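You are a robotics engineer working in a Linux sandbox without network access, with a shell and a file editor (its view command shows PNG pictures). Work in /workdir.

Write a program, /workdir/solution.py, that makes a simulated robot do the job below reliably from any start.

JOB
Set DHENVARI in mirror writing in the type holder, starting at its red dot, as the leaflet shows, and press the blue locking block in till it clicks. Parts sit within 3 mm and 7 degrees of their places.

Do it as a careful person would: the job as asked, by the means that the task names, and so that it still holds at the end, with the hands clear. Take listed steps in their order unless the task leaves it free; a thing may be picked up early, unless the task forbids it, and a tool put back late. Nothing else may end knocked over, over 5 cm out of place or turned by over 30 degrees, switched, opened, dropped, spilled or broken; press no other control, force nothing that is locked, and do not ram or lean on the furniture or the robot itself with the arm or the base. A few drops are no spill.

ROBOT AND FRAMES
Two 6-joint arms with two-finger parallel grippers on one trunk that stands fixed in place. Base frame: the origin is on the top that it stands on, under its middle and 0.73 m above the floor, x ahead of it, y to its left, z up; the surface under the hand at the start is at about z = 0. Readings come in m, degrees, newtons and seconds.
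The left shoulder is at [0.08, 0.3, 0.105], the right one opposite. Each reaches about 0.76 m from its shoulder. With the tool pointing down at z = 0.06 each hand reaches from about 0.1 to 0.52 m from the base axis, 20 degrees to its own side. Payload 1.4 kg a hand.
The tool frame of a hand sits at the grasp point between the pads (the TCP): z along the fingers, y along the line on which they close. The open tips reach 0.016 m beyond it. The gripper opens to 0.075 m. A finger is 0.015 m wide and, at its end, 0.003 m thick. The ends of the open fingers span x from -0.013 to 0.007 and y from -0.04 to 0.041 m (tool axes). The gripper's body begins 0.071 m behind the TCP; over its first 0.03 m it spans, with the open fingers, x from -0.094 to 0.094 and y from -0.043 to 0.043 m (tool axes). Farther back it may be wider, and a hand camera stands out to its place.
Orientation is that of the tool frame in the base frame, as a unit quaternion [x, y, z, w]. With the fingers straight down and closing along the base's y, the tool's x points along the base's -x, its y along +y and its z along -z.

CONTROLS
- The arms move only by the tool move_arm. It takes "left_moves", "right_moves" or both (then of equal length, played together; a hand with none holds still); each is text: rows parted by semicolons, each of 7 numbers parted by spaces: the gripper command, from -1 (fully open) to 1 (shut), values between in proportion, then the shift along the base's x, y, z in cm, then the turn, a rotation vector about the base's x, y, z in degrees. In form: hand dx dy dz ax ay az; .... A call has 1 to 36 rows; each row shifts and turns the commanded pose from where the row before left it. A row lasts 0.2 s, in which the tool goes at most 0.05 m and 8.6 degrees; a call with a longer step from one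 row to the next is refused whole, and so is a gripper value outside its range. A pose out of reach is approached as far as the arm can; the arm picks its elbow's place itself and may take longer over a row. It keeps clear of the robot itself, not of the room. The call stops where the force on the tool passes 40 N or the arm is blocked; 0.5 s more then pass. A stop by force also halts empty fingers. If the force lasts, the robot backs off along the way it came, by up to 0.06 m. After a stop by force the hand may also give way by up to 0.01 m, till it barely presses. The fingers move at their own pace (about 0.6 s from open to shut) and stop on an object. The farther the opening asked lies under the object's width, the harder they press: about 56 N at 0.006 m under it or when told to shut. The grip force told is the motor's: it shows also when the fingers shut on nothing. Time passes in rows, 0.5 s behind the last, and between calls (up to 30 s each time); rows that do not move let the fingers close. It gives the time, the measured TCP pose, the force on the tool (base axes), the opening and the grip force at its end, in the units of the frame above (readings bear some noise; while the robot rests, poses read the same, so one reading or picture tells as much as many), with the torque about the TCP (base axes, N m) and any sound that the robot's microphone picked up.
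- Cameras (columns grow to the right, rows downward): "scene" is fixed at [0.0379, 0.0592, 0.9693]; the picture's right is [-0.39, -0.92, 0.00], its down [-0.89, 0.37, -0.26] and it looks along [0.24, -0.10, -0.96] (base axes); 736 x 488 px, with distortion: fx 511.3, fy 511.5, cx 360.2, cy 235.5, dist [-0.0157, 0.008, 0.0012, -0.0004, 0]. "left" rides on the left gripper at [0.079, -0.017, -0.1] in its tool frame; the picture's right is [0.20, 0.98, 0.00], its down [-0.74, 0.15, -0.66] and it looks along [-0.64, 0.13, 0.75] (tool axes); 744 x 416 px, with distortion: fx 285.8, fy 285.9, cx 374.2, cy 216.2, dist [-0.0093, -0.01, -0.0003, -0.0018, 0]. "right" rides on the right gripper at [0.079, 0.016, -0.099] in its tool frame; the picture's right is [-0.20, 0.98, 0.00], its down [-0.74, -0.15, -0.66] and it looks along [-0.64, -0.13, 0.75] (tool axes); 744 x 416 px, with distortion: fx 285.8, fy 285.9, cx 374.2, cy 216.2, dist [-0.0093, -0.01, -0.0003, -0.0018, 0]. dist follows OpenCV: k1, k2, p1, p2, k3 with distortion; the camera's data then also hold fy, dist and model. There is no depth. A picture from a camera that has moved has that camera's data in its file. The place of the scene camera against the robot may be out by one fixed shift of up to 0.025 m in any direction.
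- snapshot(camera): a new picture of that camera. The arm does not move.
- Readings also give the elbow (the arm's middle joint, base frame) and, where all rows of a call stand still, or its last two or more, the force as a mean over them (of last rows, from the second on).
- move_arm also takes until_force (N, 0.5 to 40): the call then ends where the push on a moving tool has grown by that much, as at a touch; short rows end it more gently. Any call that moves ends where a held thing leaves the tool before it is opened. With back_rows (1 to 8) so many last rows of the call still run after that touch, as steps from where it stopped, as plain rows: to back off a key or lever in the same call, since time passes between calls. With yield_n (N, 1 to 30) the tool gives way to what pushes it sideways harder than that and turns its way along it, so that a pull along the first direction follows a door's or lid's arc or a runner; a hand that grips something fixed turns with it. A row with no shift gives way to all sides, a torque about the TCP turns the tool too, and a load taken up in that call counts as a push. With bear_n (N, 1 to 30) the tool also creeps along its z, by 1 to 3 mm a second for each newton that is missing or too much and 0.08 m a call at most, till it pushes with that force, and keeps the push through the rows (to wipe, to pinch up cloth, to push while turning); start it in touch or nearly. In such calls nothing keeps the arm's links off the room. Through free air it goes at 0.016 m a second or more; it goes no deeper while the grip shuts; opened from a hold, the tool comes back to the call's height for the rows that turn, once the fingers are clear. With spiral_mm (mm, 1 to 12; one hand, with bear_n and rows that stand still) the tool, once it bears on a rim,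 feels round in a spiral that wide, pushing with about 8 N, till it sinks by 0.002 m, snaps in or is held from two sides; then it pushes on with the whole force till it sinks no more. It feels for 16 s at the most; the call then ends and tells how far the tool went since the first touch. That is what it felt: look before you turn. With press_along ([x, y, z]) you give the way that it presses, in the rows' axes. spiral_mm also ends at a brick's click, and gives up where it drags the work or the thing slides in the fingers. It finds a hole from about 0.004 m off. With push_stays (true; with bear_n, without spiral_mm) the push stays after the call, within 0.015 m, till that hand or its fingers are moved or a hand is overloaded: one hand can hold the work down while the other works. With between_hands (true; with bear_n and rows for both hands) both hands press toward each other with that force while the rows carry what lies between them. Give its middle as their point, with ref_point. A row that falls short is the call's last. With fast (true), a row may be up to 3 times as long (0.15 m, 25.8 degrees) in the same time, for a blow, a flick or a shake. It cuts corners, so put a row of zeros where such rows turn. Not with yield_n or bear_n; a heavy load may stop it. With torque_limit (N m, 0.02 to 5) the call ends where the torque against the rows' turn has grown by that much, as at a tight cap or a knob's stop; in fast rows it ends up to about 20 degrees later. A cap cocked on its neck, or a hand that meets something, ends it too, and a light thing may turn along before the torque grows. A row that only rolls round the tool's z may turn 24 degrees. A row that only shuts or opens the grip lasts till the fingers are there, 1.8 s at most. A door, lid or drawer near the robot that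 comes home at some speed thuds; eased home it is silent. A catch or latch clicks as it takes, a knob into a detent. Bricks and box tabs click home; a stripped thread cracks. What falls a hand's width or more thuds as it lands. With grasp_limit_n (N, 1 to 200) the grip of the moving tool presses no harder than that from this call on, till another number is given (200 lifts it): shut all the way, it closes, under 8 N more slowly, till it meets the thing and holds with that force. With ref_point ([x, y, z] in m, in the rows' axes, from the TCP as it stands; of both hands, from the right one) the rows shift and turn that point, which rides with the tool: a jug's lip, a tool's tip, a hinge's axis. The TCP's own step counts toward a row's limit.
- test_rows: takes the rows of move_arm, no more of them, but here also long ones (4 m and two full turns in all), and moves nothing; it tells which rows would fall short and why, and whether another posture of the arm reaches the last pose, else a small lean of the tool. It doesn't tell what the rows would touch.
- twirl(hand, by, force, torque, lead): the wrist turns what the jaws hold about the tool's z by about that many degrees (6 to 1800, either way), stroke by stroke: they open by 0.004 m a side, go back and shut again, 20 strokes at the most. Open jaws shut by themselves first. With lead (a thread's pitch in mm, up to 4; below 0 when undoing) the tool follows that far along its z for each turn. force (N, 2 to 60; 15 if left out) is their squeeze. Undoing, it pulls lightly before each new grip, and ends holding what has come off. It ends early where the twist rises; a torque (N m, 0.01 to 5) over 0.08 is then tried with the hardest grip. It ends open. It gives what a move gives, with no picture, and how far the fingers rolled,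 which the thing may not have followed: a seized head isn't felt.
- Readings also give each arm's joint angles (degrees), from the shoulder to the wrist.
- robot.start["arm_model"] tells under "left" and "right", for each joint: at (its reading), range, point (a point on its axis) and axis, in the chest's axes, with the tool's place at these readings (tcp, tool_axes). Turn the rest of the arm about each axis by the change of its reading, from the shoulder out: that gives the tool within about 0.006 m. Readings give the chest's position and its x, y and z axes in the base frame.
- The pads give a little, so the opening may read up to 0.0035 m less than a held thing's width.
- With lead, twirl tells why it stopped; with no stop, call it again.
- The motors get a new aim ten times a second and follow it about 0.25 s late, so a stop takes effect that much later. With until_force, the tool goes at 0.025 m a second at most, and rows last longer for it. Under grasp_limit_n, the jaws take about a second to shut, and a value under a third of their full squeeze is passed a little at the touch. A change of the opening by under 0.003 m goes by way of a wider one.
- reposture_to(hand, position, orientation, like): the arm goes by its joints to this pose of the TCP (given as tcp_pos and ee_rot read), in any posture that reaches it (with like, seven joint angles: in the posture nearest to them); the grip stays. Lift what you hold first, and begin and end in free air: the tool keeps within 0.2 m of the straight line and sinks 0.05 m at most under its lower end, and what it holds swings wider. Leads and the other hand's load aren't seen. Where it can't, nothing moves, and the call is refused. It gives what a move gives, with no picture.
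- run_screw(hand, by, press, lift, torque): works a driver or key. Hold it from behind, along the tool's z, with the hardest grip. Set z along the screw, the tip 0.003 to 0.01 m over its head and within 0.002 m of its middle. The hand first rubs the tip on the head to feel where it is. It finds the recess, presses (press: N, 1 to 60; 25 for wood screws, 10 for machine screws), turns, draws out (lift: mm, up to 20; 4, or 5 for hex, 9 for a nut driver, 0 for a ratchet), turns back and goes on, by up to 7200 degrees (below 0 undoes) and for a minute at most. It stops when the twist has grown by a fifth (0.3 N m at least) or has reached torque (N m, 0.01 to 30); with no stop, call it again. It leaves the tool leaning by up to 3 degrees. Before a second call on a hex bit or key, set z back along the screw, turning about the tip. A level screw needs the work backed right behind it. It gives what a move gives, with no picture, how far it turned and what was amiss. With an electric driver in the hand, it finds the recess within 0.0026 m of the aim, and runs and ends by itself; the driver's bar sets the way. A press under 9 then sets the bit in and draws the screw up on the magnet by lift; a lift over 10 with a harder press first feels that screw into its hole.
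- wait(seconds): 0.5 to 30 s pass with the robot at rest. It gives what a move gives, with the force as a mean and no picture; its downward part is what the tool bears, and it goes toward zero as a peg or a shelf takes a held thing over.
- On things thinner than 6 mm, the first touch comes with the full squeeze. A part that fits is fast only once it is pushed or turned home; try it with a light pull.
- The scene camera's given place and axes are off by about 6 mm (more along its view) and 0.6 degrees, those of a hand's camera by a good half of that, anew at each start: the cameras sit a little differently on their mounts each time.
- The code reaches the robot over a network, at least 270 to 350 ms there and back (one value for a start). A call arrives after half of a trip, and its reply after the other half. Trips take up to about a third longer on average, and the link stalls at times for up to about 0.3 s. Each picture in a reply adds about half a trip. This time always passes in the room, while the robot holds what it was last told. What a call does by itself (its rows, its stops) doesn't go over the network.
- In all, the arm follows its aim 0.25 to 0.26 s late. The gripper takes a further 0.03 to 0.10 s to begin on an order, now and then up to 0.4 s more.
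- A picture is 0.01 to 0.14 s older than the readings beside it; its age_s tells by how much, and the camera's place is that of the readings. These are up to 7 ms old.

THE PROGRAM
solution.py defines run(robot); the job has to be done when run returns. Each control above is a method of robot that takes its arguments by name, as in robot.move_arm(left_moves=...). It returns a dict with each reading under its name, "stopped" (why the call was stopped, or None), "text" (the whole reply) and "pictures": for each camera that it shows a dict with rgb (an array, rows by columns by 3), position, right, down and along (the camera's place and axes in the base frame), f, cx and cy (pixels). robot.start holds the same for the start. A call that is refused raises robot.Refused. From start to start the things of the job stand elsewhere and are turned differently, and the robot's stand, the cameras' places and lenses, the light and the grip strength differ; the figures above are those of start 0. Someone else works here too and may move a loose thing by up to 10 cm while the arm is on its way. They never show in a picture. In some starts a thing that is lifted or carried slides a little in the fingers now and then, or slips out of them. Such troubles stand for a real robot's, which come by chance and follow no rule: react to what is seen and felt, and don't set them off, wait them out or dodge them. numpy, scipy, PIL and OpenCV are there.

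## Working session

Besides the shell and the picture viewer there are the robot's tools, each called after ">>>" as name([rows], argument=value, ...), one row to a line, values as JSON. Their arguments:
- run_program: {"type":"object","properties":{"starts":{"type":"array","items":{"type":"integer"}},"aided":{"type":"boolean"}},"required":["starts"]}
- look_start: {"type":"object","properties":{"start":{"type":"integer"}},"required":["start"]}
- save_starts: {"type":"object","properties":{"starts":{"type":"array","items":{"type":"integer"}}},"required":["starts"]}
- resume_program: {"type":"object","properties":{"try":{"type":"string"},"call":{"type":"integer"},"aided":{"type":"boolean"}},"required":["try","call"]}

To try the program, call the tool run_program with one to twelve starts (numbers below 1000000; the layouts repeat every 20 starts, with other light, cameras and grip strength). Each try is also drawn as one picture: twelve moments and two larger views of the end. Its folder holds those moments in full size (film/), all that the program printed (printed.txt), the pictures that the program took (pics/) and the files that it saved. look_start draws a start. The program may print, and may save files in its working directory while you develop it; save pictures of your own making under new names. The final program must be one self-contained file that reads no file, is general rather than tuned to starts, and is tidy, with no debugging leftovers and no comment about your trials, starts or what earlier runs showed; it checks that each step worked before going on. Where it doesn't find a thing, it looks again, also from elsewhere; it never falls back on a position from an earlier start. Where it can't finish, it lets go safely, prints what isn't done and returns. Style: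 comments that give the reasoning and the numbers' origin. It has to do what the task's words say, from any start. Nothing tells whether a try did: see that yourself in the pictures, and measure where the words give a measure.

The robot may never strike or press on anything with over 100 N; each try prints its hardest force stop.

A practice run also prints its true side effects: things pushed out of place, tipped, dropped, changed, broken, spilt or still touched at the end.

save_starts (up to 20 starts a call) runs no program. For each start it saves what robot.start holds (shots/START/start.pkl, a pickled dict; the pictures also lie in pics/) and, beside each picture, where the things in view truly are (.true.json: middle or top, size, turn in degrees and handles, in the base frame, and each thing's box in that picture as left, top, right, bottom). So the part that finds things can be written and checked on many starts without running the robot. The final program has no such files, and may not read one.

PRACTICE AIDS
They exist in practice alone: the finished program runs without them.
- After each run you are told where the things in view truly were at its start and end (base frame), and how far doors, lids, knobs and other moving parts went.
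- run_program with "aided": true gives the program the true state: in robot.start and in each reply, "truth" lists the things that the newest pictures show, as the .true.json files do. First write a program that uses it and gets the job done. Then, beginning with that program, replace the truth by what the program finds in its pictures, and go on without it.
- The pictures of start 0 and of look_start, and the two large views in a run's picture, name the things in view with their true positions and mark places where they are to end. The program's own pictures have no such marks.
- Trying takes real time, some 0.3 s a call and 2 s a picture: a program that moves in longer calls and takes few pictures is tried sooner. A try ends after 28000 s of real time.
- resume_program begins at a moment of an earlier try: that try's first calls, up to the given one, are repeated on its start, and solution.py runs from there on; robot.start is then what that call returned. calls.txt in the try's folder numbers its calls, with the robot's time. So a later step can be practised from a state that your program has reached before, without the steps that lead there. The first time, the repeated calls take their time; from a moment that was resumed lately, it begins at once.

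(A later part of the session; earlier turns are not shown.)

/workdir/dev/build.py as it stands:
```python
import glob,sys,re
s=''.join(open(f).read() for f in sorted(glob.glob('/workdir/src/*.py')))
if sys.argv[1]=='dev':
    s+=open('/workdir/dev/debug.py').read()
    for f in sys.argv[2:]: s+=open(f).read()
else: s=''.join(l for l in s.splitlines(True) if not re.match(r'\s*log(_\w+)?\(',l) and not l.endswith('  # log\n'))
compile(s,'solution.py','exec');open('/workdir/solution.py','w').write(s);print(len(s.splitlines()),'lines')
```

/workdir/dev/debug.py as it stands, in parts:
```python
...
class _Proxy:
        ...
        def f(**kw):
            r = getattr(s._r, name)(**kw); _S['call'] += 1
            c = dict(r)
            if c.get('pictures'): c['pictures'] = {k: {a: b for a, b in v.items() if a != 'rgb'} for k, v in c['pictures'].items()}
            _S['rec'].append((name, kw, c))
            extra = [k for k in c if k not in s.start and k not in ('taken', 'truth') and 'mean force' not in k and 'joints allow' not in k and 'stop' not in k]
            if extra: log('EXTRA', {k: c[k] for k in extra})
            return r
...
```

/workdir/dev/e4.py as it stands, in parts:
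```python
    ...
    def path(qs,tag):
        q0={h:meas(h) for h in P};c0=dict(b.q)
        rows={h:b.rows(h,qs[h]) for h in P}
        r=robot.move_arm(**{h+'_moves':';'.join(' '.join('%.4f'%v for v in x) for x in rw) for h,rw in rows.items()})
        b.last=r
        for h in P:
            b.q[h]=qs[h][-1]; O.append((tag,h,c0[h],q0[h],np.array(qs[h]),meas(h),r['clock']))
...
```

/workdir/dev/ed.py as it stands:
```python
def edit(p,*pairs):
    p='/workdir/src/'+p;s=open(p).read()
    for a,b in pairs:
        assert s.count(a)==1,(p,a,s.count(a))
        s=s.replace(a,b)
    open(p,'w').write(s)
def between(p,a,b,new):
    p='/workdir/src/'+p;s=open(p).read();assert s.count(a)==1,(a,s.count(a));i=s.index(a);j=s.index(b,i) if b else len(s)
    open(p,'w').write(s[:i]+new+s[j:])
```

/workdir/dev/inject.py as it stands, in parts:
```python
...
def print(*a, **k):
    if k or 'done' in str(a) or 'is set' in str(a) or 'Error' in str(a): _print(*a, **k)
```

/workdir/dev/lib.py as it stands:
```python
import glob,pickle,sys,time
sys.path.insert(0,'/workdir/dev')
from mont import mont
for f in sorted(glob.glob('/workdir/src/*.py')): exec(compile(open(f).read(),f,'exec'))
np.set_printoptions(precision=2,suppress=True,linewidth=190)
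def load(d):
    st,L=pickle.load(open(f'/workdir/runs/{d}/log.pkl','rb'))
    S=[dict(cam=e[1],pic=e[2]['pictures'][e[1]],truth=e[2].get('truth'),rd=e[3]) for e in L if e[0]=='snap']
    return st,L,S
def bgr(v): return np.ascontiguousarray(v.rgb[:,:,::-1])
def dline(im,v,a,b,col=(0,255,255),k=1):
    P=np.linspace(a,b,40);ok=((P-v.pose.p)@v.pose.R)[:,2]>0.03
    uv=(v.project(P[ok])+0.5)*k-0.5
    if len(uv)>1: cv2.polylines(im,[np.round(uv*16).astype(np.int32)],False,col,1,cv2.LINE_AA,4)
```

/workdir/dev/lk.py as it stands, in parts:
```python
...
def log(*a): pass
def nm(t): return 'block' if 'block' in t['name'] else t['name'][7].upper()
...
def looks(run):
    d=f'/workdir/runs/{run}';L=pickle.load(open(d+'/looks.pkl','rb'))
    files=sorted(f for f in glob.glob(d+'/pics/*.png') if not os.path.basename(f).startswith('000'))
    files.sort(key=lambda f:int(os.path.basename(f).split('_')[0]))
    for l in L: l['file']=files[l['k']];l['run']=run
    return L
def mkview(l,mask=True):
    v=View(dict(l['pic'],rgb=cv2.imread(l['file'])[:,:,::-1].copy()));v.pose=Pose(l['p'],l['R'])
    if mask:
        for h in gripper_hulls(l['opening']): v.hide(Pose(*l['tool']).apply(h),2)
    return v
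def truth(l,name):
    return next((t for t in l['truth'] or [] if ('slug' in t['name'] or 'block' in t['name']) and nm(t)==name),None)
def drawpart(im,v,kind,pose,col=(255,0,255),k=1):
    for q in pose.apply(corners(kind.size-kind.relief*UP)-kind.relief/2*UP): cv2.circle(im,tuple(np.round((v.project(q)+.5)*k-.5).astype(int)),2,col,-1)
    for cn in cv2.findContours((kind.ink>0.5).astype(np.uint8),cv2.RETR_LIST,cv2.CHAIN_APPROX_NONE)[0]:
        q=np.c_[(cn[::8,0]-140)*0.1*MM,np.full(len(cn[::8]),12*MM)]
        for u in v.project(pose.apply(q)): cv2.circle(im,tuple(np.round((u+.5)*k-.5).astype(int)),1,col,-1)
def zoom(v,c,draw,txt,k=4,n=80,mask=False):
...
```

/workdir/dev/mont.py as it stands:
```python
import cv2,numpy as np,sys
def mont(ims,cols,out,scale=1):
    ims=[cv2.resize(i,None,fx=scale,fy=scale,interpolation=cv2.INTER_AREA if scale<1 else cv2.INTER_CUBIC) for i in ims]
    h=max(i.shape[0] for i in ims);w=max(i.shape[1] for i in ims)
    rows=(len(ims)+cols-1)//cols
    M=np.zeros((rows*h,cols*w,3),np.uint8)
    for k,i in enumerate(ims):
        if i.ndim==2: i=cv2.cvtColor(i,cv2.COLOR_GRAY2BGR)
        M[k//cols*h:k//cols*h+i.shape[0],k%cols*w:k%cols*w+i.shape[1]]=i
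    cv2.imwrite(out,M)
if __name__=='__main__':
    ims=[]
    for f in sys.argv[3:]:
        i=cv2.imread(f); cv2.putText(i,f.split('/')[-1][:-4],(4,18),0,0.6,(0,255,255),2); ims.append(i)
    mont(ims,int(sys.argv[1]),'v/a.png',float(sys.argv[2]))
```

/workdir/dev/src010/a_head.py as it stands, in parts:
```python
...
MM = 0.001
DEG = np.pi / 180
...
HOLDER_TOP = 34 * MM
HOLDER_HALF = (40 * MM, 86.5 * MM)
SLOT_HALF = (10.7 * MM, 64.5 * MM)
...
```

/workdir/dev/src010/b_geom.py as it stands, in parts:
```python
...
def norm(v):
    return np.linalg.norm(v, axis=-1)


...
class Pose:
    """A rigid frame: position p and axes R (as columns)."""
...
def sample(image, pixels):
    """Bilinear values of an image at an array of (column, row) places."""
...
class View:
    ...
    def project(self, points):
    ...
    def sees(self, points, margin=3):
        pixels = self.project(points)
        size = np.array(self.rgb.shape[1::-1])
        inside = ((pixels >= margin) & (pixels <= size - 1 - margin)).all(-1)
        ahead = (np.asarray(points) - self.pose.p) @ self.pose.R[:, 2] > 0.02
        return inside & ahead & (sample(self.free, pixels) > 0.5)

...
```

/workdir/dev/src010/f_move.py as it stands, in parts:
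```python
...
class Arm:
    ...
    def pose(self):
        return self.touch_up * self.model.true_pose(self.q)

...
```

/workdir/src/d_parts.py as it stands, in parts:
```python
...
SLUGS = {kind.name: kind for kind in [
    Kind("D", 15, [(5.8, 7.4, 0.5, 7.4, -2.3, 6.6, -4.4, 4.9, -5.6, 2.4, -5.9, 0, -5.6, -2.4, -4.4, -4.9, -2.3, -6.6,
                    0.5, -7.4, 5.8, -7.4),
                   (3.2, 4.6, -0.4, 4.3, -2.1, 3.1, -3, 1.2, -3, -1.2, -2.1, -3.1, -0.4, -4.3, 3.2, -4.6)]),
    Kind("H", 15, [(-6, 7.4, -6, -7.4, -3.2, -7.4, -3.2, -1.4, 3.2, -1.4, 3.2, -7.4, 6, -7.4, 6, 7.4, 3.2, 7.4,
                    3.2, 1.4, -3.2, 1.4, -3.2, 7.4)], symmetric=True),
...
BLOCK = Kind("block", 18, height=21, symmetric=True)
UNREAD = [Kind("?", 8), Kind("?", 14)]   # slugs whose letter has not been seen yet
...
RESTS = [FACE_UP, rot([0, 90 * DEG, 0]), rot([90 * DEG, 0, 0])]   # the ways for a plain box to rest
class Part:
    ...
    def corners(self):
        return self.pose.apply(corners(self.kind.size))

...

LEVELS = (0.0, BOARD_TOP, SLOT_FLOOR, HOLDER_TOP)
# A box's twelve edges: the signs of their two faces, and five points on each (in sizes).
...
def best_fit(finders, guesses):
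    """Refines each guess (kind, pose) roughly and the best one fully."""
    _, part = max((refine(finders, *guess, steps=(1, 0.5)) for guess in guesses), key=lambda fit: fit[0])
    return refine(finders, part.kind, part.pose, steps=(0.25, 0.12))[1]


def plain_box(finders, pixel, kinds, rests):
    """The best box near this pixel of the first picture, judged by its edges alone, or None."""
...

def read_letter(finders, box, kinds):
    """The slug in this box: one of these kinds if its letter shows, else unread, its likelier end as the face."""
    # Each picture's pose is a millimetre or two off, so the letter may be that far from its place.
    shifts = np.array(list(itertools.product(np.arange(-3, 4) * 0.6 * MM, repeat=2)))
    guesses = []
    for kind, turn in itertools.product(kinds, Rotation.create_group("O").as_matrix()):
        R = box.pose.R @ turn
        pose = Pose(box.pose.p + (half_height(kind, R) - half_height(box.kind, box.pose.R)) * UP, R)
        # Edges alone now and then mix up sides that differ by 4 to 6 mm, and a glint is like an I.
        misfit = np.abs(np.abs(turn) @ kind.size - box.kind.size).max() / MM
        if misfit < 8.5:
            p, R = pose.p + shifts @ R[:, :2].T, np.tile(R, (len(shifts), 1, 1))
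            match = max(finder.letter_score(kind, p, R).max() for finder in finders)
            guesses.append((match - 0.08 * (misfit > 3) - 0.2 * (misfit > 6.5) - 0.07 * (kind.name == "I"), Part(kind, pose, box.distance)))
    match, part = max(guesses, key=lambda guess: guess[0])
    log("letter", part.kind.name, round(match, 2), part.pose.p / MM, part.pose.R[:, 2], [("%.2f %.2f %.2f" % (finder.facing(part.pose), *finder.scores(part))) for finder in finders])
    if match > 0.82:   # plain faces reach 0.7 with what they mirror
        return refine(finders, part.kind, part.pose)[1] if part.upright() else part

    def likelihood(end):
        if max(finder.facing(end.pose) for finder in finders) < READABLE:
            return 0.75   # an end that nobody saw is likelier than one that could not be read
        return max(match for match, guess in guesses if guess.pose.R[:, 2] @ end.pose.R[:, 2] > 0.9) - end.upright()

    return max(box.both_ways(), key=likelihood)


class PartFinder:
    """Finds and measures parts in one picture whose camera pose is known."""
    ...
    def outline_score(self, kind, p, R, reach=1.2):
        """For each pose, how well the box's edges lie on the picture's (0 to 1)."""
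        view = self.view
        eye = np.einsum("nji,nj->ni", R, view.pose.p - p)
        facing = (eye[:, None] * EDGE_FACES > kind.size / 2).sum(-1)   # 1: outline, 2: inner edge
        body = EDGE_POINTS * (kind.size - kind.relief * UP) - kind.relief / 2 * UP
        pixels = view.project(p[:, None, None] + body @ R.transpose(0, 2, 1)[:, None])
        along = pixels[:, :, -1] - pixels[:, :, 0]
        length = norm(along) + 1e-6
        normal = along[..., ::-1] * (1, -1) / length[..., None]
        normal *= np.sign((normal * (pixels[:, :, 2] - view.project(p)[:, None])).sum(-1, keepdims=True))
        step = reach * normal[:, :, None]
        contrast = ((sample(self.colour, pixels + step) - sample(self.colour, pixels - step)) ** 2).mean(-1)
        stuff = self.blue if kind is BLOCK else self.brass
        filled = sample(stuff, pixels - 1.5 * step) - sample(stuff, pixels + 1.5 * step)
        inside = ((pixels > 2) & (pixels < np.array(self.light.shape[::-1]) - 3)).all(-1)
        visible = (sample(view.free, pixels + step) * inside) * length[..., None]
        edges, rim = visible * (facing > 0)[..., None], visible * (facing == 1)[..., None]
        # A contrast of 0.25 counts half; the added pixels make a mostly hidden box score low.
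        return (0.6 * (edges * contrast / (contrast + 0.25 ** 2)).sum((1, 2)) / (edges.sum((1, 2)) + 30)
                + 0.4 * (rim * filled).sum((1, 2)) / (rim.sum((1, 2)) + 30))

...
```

```bash
cd /workdir && cat > dev/ex2.py <<'E'
import sys;sys.path.insert(0,'/workdir/dev')
from lk import *
import re
def cases(run,after=0,n=1):
    L=looks(run);out=[]
    for l in open(f'/workdir/runs/{run}/log.txt'):
        m=re.match(r'(\d+)\| examined (\S+) \[([^\]]*)\]',l)
        if m and int(m[1])>after:
            c=int(m[1]);p=np.array(m[3].split(),float)*MM
            if abs(p[0])<0.045 and abs(p[1])<0.09: out.append((c,m[2],p,[x for x in L if c-9<x['call']<=c][-4:]))
    return out[:n]
LEAN=[('011_start1004',254,'N'),('011_start1007',73,'D'),('011_start1008',305,'A'),('011_start1009',89,'H'),('011_start1012',135,'E'),('011_start1013',435,'A'),('011_start1015',152,'N'),('011_start1018',75,'D')]
if __name__=='__main__':
    rows=[]
    for run,after,name in LEAN:
        c,k,p,ls=cases(run,after)[0]
        t=next(truth(l,name) for l in ls if truth(l,name));ce=np.array(t['centre'])-ls[0]['org']
        print(run,c,k,p/MM,ce/MM,t['foot_top_z'])
        rows.append(np.vstack([zoom(mkview(l),ce,None,run[-4:]+name,k=2,n=80) for l in ls]+[np.zeros((160,160,3),np.uint8)]*(4-len(ls))))
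    cv2.imwrite('/workdir/v/a.png',np.hstack(rows))
E
python dev/ex2.py; grep -E "PLAN|SETBACK|examined|read |gripped|true.*b\(" runs/011_start1014/log.txt | awk -F'|' '$1>399 && $1<560' | sed -E 's/true.*(b\([^)]*\)).*/true \1/' | uniq -f1 | cut -c1-170 | head -50
```

```text
011_start1004 321 ? [ 0.6 -6.8 38. ] [ 2. -6. 37.] [0.024, 0.05]
011_start1007 127 ? [-1.7 -0.8 41. ] [-1. -1. 40.] [0.024, 0.056]
401| SETBACK block it has slipped out of the fingers
404| true b(-72 70 22|30 t90)
419| examined block [-71.4  70.9  22. ] (array([18., 20., 21.]), array([-71.7,  70.4,  22.5]), array([0., 0., 1.]), [0.74, 0.48, 0.72, 0.68])
419| read block [0. 0. 1.] [0. 0. 1.]
419| PLAN block left 1 0. 0.034 0.02 1 None
421| true b(-72 70 22|30 t90)
431| gripped block 0.02 0.021 [21.  21.  21.  21.1]
431| SETBACK block it lies otherwise than it looked
432| PLAN block left 0 -41. 0.032 0.018 1 (array([-65., 100.,  12.]), 180, 42)
435| true b(-72 70 22|30 t90)
441| gripped block 0.018 0.0181 [18.1]
443| true b(-67 100 85|-90 t172)
447| true b(-67 96 23|-93 t180)
447| PLAN block left 1 14. 0.034 0.02 -1 None
449| true b(-67 96 23|-93 t180)
455| gripped block 0.02 0.0199 [19.9]
457| true b(-2 53 78|-91 t174)
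459| true b(-0 57 50|-91 t174)
475| SETBACK block it did not click
477| true b(-64 50 75|-2 t179)
481| true b(-63 51 23|-1 t180)
483| PLAN block left 1 -14. 0.034 0.02 1 None
485| true b(-63 51 23|-1 t180)
489| gripped block 0.02 0.0199 [19.9]
490| SETBACK block it has slipped out of the fingers
493| true b(24 61 44|-122 t90)
503| examined block [23.1 60.9 44. ] (array([18., 20., 21.]), array([23.3, 60.9, 44.5]), array([0., 0., 1.]), [0.69, 0.56, 0.74, 0.58])
503| read block [0. 0. 1.] [0. 0. 1.]
503| PLAN block right 1 -14. 0.034 0.02 1 None
506| true b(24 61 44|-122 t90)
518| gripped block 0.02 0.0209 [21.  20.6 21.1 20.9]
518| SETBACK block it lies otherwise than it looked
519| PLAN block left 2 0. 0.035 0.021 1 (array([-65., 100.,  12.]), 270, 0)
522| true b(23 61 44|-121 t90)
528| gripped block 0.021 0.0211 [21.1]
529| SETBACK block the left arm was stopped: stopped in row 10 (left hand): the held thing left the tool; the commanded pose is now the measured one
533| true b(27 59 44|-119 t90)
543| examined block [25.9 59.5 44. ] (array([18., 20., 21.]), array([26.3, 59.6, 44.5]), array([0., 0., 1.]), [0.77, 0.54, 0.75, 0.56])
543| read block [0. 0. 1.] [0. 0. 1.]
543| PLAN block right 1 -27. 0.034 0.02 1 None
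546| true b(27 59 44|-119 t90)Traceback (most recent call last):
  File "/workdir/dev/ex2.py", line 16, in <module>
    c,k,p,ls=cases(run,after)[0]
             ~~~~~~~~~~~~~~~~^^^
IndexError: list index out of range
```

View /workdir/v/a.png

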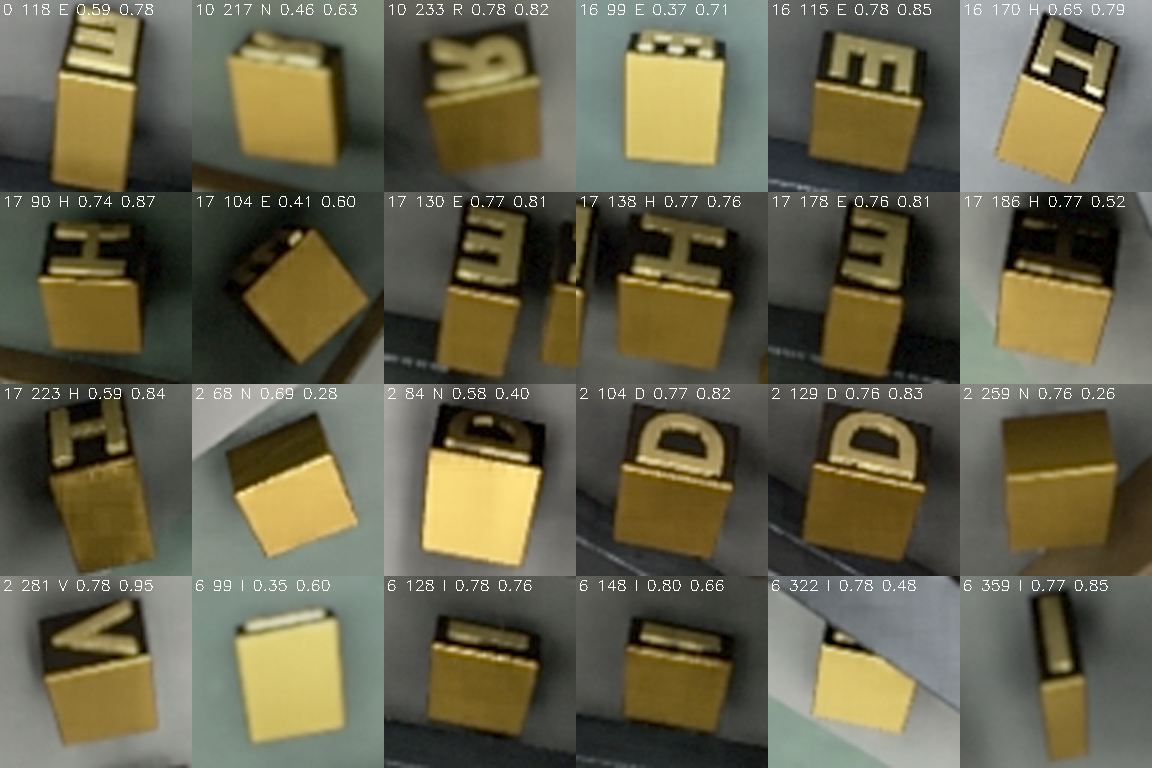

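```bash
cd /workdir && python - <<'E'
import sys;sys.path.insert(0,'dev')
from ex2 import *
rows=[]
for run,after,name in LEAN:
    cs=cases(run,after)
    if cs: c,k,p,ls=cs[0]
    else: ls=[l for l in looks(run) if l['call']>after][:8:2]
    t=next(truth(l,name) for l in ls if truth(l,name));ce=np.array(t['centre'])-ls[0]['org']
    rows.append(np.vstack([zoom(mkview(l),ce,None,run[-4:]+name,k=2,n=80) for l in ls]+[np.zeros((160,160,3),np.uint8)]*(4-len(ls))))
L=looks('011_start1014');b=[]
for c in (384,394,415,417,447,449,453,487):
    l=min(L,key=lambda l:abs(l['call']-c));t=truth(l,'block')
    b.append(zoom(mkview(l),np.array(t['centre'])-l['org'],None,'%d t%d'%(l['call'],t['tilt']),k=2,n=80) if t else np.zeros((160,160,3),np.uint8))
cv2.imwrite('v/a.png',np.vstack([np.hstack(rows),np.hstack(b)]))
E
```

```text
(no output)
```

View /workdir/v/a.png

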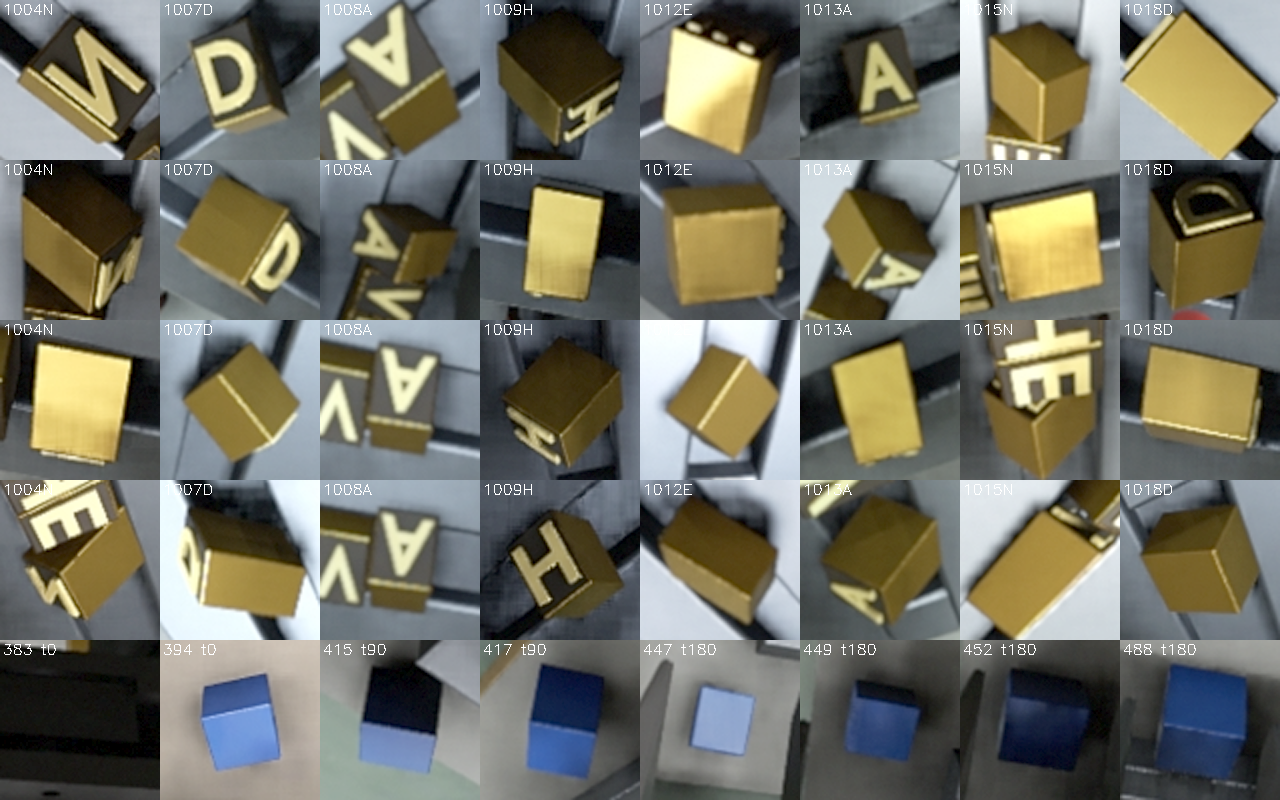

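```bash
cd /workdir && grep -E "foot|play|SETBACK|EXTRA" runs/011_start1014/log.txt | awk -F'|' '$1>458 && $1<477' | cut -c1-150 | sed 's/play left//' ; cat dev/lib.py | head -20
```

```text
459|     foot block [-1.3  2.5 14.9] [-0.2 -6.1 -0.2]
460|  14 t 1139.3 tcp [-1.3 57.9 67.9] off [-0.3  6.1  2.5  0.7  0.3  0.3] F [-0.5, 4.0, -1.6] op 0.0189 
461|  5 t 1141.2 tcp [-0.9 58.  60.5] off [0.1 3.1 6.1 0.4 0.1 0.3] F [4.2, -7.0, 3.1] op 0.0189 
461|     foot block [-2.1 -1.7  8.1] [ 0.4 -5.9  0.3]
462|  14 t 1144.9 tcp [-4.8 58.  55.7] off [ 8.2  3.2  4.3  0.7 -1.8  0. ] F [2.7, -0.2, 0.8] op 0.0189 
462|     foot block [ 1.  -1.5  3.4] [ 0.7 -7.8 -0. ]
463|  6 t 1147.1 tcp [-0.9 59.8 53.2] off [-0.9  5.   8.6  1.  -1.7  0.1] F [-6.2, 8.3, -0.2] op 0.0189 
463|     foot block [0.1 0.5 0.5] [ 1.  -1.7  0.1]
464|  3 t 1148.6 tcp [ 0.1 59.6 52.4] off [ 0.1  1.8 15.8  1.  -1.7  0.1] F [1.0, -2.6, 6.1] op 0.0189 
465|  3 t 1150.1 tcp [ 0.2 60.  51.5] off [ 0.2  2.2 22.9  1.  -1.7  0. ] F [3.8, -6.7, 11.3] op 0.0189 
466|  3 t 1151.5 tcp [ 0.  59.9 51. ] off [ 0.1  2.  30.4  0.7 -2.   0.1] F [1.9, -5.6, 15.1] op 0.0189 
467|  3 t 1153. tcp [-0.2 60.1 50.3] off [-0.1  2.3 37.7  0.7 -2.1  0.1] F [1.0, -5.9, 17.7] op 0.0189 
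468|  3 t 1154.5 tcp [-0.2 60.5 49.6] off [-0.2  2.6 45.   0.2 -2.6  0.1] F [-0.1, -5.4, 20.7] op 0.0189 
469|  3 t 1156. tcp [-0.6 60.4 48.5] off [-0.5  2.6 51.9  0.3 -2.9  0.3] F [-0.4, -4.0, 22.9] op 0.0189 
470|  3 t 1157.5 tcp [-1.5 61.1 47.4] off [-1.5  3.3 58.8  0.5 -2.8  0.3] F [-1.4, -3.9, 27.2] op 0.0189 
471|  3 t 1159. tcp [-1.6 61.1 46.9] off [-1.6  3.3 65.1  0.4 -3.   0.1] F [-1.1, -3.3, 28.9] op 0.0189 
472|  3 t 1160.4 tcp [-1.8 61.4 45.7] off [-1.8  3.6 69.   0.5 -3.2  0. ] F [-2.8, -4.4, 31.8] op 0.0189 
473|  3 t 1161.9 tcp [-2.2 61.6 44.5] off [-2.1  3.8 70.   0.7 -3.1 -0.1] F [-2.2, -5.2, 30.8] op 0.0189 
474|  3 t 1163.4 tcp [-2.3 61.8 43.3] off [-2.2  3.9 72.   0.8 -3.2 -0.1] F [-3.1, -4.1, 31.7] op 0.0189 
475|  4 t 1165.1 tcp [-0.8 61.3 51.6] off [ 1.5 -0.5 13.3 -0.4 -1.3 -0.3] F [0.3, -3.5, 7.6] op 0.0189 
475| SETBACK block it did not click
476|  15 t 1169. tcp [-68.5  50.8  92.8] off [ 1.9  0.8 -1.8  1.3 -0.2 -1.1] F [2.7, -4.1, 0.6] op 0.0189 
import glob,pickle,sys,time
sys.path.insert(0,'/workdir/dev')
from mont import mont
for f in sorted(glob.glob('/workdir/src/*.py')): exec(compile(open(f).read(),f,'exec'))
np.set_printoptions(precision=2,suppress=True,linewidth=190)
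def load(d):
    st,L=pickle.load(open(f'/workdir/runs/{d}/log.pkl','rb'))
    S=[dict(cam=e[1],pic=e[2]['pictures'][e[1]],truth=e[2].get('truth'),rd=e[3]) for e in L if e[0]=='snap']
    return st,L,S
def bgr(v): return np.ascontiguousarray(v.rgb[:,:,::-1])
def dline(im,v,a,b,col=(0,255,255),k=1):
    P=np.linspace(a,b,40);ok=((P-v.pose.p)@v.pose.R)[:,2]>0.03
    uv=(v.project(P[ok])+0.5)*k-0.5
    if len(uv)>1: cv2.polylines(im,[np.round(uv*16).astype(np.int32)],False,col,1,cv2.LINE_AA,4)
```

```bash
cd /workdir/dev && python - <<'E'
from ed import *
edit('d_parts.py',
('''def read_letter(''','''def leaning_box(finders, near, kinds):
    """The best box near a place, however it is turned: many random guesses, the best bred ever closer."""
    random, fits = np.random.default_rng(0), []
    for kind in kinds:
        p, turns = near + random.normal(0, 1, (6000, 3)) * (4, 4, 6) * MM, Rotation.random(6000, random)
        for spread in np.geomspace(1, 0.08, 9):
            scores = sum(finder.outline_score(kind, p, turns.as_matrix(), 1.2 + 1.5 * spread) for finder in finders)
            best = np.argsort(-scores)[:int(4 + 40 * spread)].repeat(40)
            steps = random.normal(0, spread, (len(best), 6)) * (np.arange(len(best)) % 40 > 0)[:, None]
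            p, turns = p[best] + steps[:, :3] * 2 * MM, Rotation.from_rotvec(steps[:, 3:] * 12 * DEG) * turns[best]
        fits.append((kind, Pose(p[0], turns[0].as_matrix())))
    return best_fit(finders, fits)


def read_letter('''),
('''        pixels = view.project(p[:, None, None] + body @ R.transpose(0, 2, 1)[:, None])
''','''        points = p[:, None, None] + body @ R.transpose(0, 2, 1)[:, None]
        pixels = view.project(points)
'''),
('''        visible = (sample(view.free, pixels + step) * inside) * length[..., None]
''','''        visible = sample(view.free, pixels + step) * inside * ~behind_holder(points, view.pose.p) * length[..., None]
'''),
('''LEVELS = (0.0''','''def behind_holder(points, eye):
    """Whether the holder's top hides these points."""
    below = HOLDER_TOP - points[..., 2:]
    crossing = np.abs(points + (eye - points) * below / (eye[2] - points[..., 2:]))[..., :2]
    return (below[..., 0] > 2 * MM) & (crossing < HOLDER_HALF).all(-1) & (crossing > SLOT_HALF).any(-1)


LEVELS = (0.0'''))
E
cd .. && python dev/build.py dev && cat > dev/t24.py <<'E'
import sys,time;sys.path.insert(0,'/workdir/dev')
from ex2 import *
rows=[]
for run,after,name in LEAN:
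    cs=cases(run,after,2)
    if not cs: continue
    for c,k,p,ls in cs[:1]:
        t=next(truth(l,name) for l in ls if truth(l,name));ce=np.array(t['centre'])-ls[0]['org']
        F=[PartFinder(mkview(l)) for l in ls];t0=time.time()
        a=plain_box(F,F[0].view.project(p),UNREAD,RESTS);t1=time.time();b=leaning_box(F,p,UNREAD);t2=time.time()
        r=read_letter(F,b,SLUGS.values())
        print(run[-4:],name,'tilt',t['tilt'],'level',np.round([f.scores(a)[1] for f in F],2),'free',np.round([f.scores(b)[1] for f in F],2),b.kind.size[0],np.round((b.pose.p-ce)/MM,1),'tilt %.0f'%np.degrees(np.arccos(r.pose.R[2,2])),r.kind.name,'%.1fs %.1fs'%(t1-t0,t2-t1))
        rows.append(np.vstack([zoom(f.view,ce,lambda im,w,k:drawpart(im,w,r.kind,r.pose,k=k),run[-4:]+name,k=2,n=80) for f in F]+[np.zeros((160,160,3),np.uint8)]*(4-len(ls))))
cv2.imwrite('/workdir/v/a.png',np.hstack(rows))
E
export OMP_NUM_THREADS=1 OPENBLAS_NUM_THREADS=1; python dev/t24.py
```

```text
1952 linesTraceback (most recent call last):
  File "/workdir/dev/t24.py", line 11, in <module>
    r=read_letter(F,b,SLUGS.values())
  File "/workdir/src/d_parts.py", line 192, in read_letter
    log("letter", part.kind.name, round(match, 2), part.pose.p / MM, part.pose.R[:, 2], [("%.2f %.2f %.2f" % (finder.facing(part.pose), *finder.scores(part))) for finder in finders])
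    ^^^
NameError: name 'log' is not defined
```

```bash
cd /workdir && sed -i "s|^for f in sorted(glob.glob('/workdir/src|def log(*a): pass\nlog_once=log_parts=log_picture=log\nfor f in sorted(glob.glob('/workdir/src|" dev/lib.py && export OMP_NUM_THREADS=1 OPENBLAS_NUM_THREADS=1; python dev/t24.py; for d in runs/009_* runs/010_* runs/011_start101[19]; do grep -B2 -E "EXTRA.*(snap|click)" $d/log.txt | grep play | tail -1 | sed -E 's/.*F \[[^,]*,[^,]*, ([^]]*)\].*/\1/' | tr '\n' ' '; done
```

```text
1004 N tilt 54 level [0.66 0.21 0.53 0.25] free [0.76 0.54 0.79 0.62] 0.014 [ 0.2 -0.8  0.4] tilt 54 N 3.2s 5.5s
1007 D tilt 58 level [0.29 0.47 0.32 0.34] free [0.57 0.7  0.78 0.66] 0.014 [-0.7  0.1  0.3] tilt 60 D 3.5s 5.2s
1009 H tilt 48 level [0.35 0.39 0.28 0.5 ] free [0.57 0.74 0.71 0.44] 0.014 [-1.3  0.6 -0.8] tilt 50 H 3.5s 5.6s
1012 E tilt 113 level [0.29 0.33 0.6  0.29] free [0.67 0.69 0.7  0.65] 0.014 [-0.9  0.7  0.2] tilt 65 ? 3.3s 5.5s
1013 A tilt 45 level [0.43 0.36 0.48 0.23] free [0.48 0.61 0.62 0.63] 0.014 [-0.3  0.2 -1.2] tilt 47 A 4.1s 5.4s
1015 N tilt 90 level [0.44 0.46 0.34 0.21] free [0.66 0.75 0.54 0.68] 0.014 [-0.2  0.7  1. ] tilt 91 ? 3.5s 4.7s
1018 D tilt 90 level [0.36 0.36 0.33 0.41] free [0.72 0.65 0.64 0.81] 0.014 [ 0.2 -1.2  0.5] tilt 90 ? 4.2s 4.9s
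2.8 -0.5 0.7 4.8 4.6 4.9 0.9 3.6 2.0 5.0 3.1 4.3 1.5 4.5 1.5 0.6 0.9 0.7 1.4 -0.4 4.7 2.1 4.7 6.2 -0.7 2.1 
```

View /workdir/v/a.png

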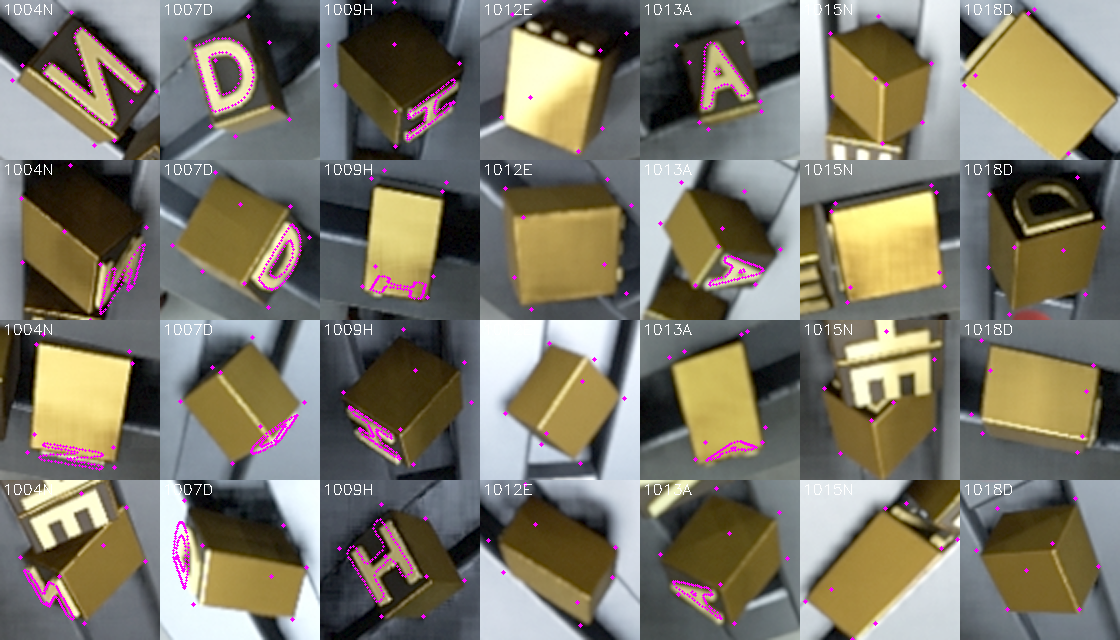

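```bash
cd /workdir && cat > dev/t25.py <<'E'
import sys,time,re;sys.path.insert(0,'/workdir/dev')
from lk import *
for run in sorted(os.path.basename(d) for d in glob.glob('/workdir/runs/'+sys.argv[1])):
    L=looks(run);done=[]
    for l in open(f'/workdir/runs/{run}/log.txt'):
        m=re.match(r'(\d+)\| examined (\S+) \[([^\]]*)\]',l)
        if not m: continue
        c=int(m[1]);p=np.array(m[3].split(),float)*MM
        if any(norm(p-q)<0.008 for q in done): continue
        done.append(p);ls=[x for x in L if c-9<x['call']<=c][-4:]
        T=[t for x in ls for t in x['truth'] or [] if 'slug' in t['name'] or 'block' in t['name']]
        t=min(T,key=lambda t:norm(np.array(t['centre'])-ls[0]['org']-p));d=norm(np.array(t['centre'])-ls[0]['org']-p)
        F=[PartFinder(mkview(l)) for l in ls];F=[f for f in F if f.view.sees(p+corners(np.ones(3)*.02)).mean()>.7]
        if not F: continue
        K=[BLOCK] if m[2]=='block' else UNREAD
        a=plain_box(F,F[0].view.project(p),K,RESTS);b=leaning_box(F,p,K)
        sa,sb=[[f.scores(x)[1] for f in F] for x in (a,b)]
        print(run[-4:],c,m[2],(p/MM).round().astype(int),'true',nm(t),'d%.0f t%d'%(d/MM,t['tilt']),'level %.2f %.2f free %.2f %.2f lean %.0f'%(np.mean(sa),np.median(sa),np.mean(sb),np.median(sb),np.degrees(np.arccos(np.abs(b.pose.R[2]).max()))),flush=True)
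E
export OMP_NUM_THREADS=1 OPENBLAS_NUM_THREADS=1; (timeout 570 python dev/t25.py '011_start100*' > /tmp/a.txt &  timeout 570 python dev/t25.py '011_start101*' > /tmp/b.txt; wait); cat /tmp/a.txt /tmp/b.txt
```

```text
1004 97 ? [-163  -25    7] true H d1 t90 level 0.58 0.53 free 0.71 0.69 lean 2
1004 118 ? [-125  -52    7] true H d3 t90 level 0.56 0.57 free 0.68 0.68 lean 2
1004 189 ? [-80  81  19] true E d1 t90 level 0.63 0.63 free 0.65 0.66 lean 1
1004 267 ? [ 58 -69  19] true D d62 t0 level 0.28 0.28 free 0.25 0.27 lean 30
1004 321 ? [ 1 -7 38] true N d2 t54 level 0.41 0.39 free 0.68 0.69 lean 36
1004 345 ? [12 -6 31] true N d12 t54 level 0.42 0.41 free 0.70 0.69 lean 34
1004 391 ? [-4 -7 46] true N d11 t54 level 0.43 0.41 free 0.67 0.67 lean 35
1005 82 ? [-19 -34  41] true D d1 t90 level 0.68 0.69 free 0.76 0.77 lean 2
1005 102 ? [-64  49  24] true D d1 t0 level 0.67 0.67 free 0.68 0.68 lean 3
1005 144 ? [ -35 -126   19] true H d1 t90 level 0.65 0.67 free 0.72 0.73 lean 0
1005 166 ? [ -63 -103   19] true H d2 t90 level 0.63 0.63 free 0.76 0.76 lean 1
1005 179 ? [ -52 -142   19] true H d2 t90 level 0.65 0.63 free 0.72 0.70 lean 1
1005 250 ? [43  7 19] true E d58 t0 level 0.26 0.23 free 0.35 0.35 lean 6
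1005 260 ? [-36 130  22] true N d1 t90 level 0.69 0.69 free 0.72 0.73 lean 2
1005 389 block [  -9 -353   22] true block d1 t0 level 0.66 0.66 free 0.69 0.70 lean 1
1007 127 ? [-2 -1 41] true D d1 t58 level 0.35 0.33 free 0.68 0.68 lean 34
1007 485 ? [ 5 -3 34] true D d9 t58 level 0.36 0.31 free 0.72 0.72 lean 36
1008 114 ? [ 70 -30  22] true H d0 t90 level 0.60 0.60 free 0.62 0.64 lean 1
1008 232 ? [ 58 -68  19] true D d61 t0 level 0.28 0.31 free 0.31 0.34 lean 45
1008 243 ? [  19 -140   22] true V d1 t90 level 0.76 0.76 free 0.77 0.76 lean 1
1009 109 ? [ 2  8 36] true H d3 t48 level 0.38 0.37 free 0.62 0.64 lean 40
1009 158 ? [ 0  8 44] true H d5 t48 level 0.39 0.37 free 0.68 0.69 lean 42
1009 482 ? [-3  0 31] true H d12 t48 level 0.35 0.39 free 0.67 0.67 lean 43
1011 107 ? [ 58 -86  19] true H d1 t90 level 0.65 0.67 free 0.72 0.72 lean 1
1011 127 ? [-61  -2  19] true H d2 t90 level 0.63 0.64 free 0.72 0.71 lean 2
1011 160 ? [  23 -291   19] true H d2 t90 level 0.65 0.64 free 0.74 0.76 lean 2
1011 245 ? [ 65 -81  22] true D d71 t0 level 0.09 0.08 free 0.20 0.18 lean 35
1011 256 ? [26 24 41] true N d2 t90 level 0.70 0.71 free 0.72 0.71 lean 1
1011 403 ? [-114  102    4] true I d1 t90 level 0.69 0.72 free 0.71 0.70 lean 1
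1011 425 ? [-66  95  24] true I d1 t0 level 0.71 0.71 free 0.71 0.72 lean 3
1011 504 block [ -60 -256   22] true block d1 t0 level 0.76 0.77 free 0.77 0.77 lean 1
1012 152 ? [ 0 42 46] true E d11 t113 level 0.38 0.31 free 0.68 0.68 lean 35
1012 162 ? [ 4 40 38] true E d2 t113 level 0.35 0.33 free 0.69 0.67 lean 35
1012 242 ? [ 9 37 44] true E d8 t113 level 0.39 0.37 free 0.63 0.64 lean 36
1012 252 ? [ 1 44 31] true E d9 t113 level 0.37 0.30 free 0.68 0.67 lean 34
1013 161 ? [-116  -24    7] true N d2 t90 level 0.57 0.56 free 0.72 0.74 lean 0
1013 182 ? [-64  -2  19] true N d2 t90 level 0.51 0.53 free 0.62 0.67 lean 3
1013 204 ? [-59  15  24] true N d1 t180 level 0.51 0.51 free 0.62 0.63 lean 2
1013 228 ? [-62 300  22] true N d1 t90 level 0.62 0.63 free 0.63 0.64 lean 0
1013 288 ? [ 1  9 36] true V d2 t180 level 0.53 0.53 free 0.60 0.57 lean 2
1013 329 ? [ -65 -100   24] true V d1 t180 level 0.64 0.63 free 0.76 0.76 lean 1
1013 515 ? [11 34 31] true A d13 t45 level 0.37 0.39 free 0.59 0.62 lean 43
1013 580 ? [-3 39 46] true A d8 t45 level 0.33 0.29 free 0.55 0.55 lean 42
1014 87 ? [ 25 296  19] true D d1 t90 level 0.70 0.70 free 0.73 0.73 lean 0
1014 217 ? [ 74 -55  22] true N d1 t90 level 0.62 0.64 free 0.64 0.66 lean 2
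1014 314 ? [ 114 -264   19] true block d53 t0 level 0.05 0.05 free 0.07 0.06 lean 34
1014 392 block [  93 -311   22] true block d1 t0 level 0.76 0.81 free 0.77 0.82 lean 1
1014 419 block [-71  71  22] true block d1 t90 level 0.72 0.76 free 0.73 0.79 lean 1
1014 503 block [23 61 44] true block d1 t90 level 0.75 0.77 free 0.76 0.76 lean 1
1014 662 block [-63  48  21] true block d4 t180 level 0.71 0.72 free 0.72 0.73 lean 2
1015 169 ? [ 6 -7 34] true N d4 t90 level 0.36 0.39 free 0.66 0.67 lean 41
1015 247 ? [-2 -7 41] true N d7 t90 level 0.35 0.37 free 0.65 0.69 lean 39
1018 88 ? [  0 -50  41] true D d9 t90 level 0.36 0.36 free 0.71 0.69 lean 30
1018 200 ? [ -1 -45  34] true D d2 t90 level 0.40 0.42 free 0.71 0.69 lean 29
1019 88 ? [25 99 22] true D d2 t90 level 0.61 0.59 free 0.65 0.63 lean 3
1019 191 ? [ 67 -52  19] true E d1 t90 level 0.60 0.61 free 0.68 0.71 lean 5
1019 213 ? [ -62 -100   19] true E d1 t90 level 0.66 0.65 free 0.66 0.66 lean 2
1019 299 ? [ 57 -63  16] true V d8 t90 level 0.65 0.65 free 0.66 0.68 lean 3
1019 422 block [  35 -328   22] true block d1 t0 level 0.81 0.81 free 0.81 0.81 lean 2
```

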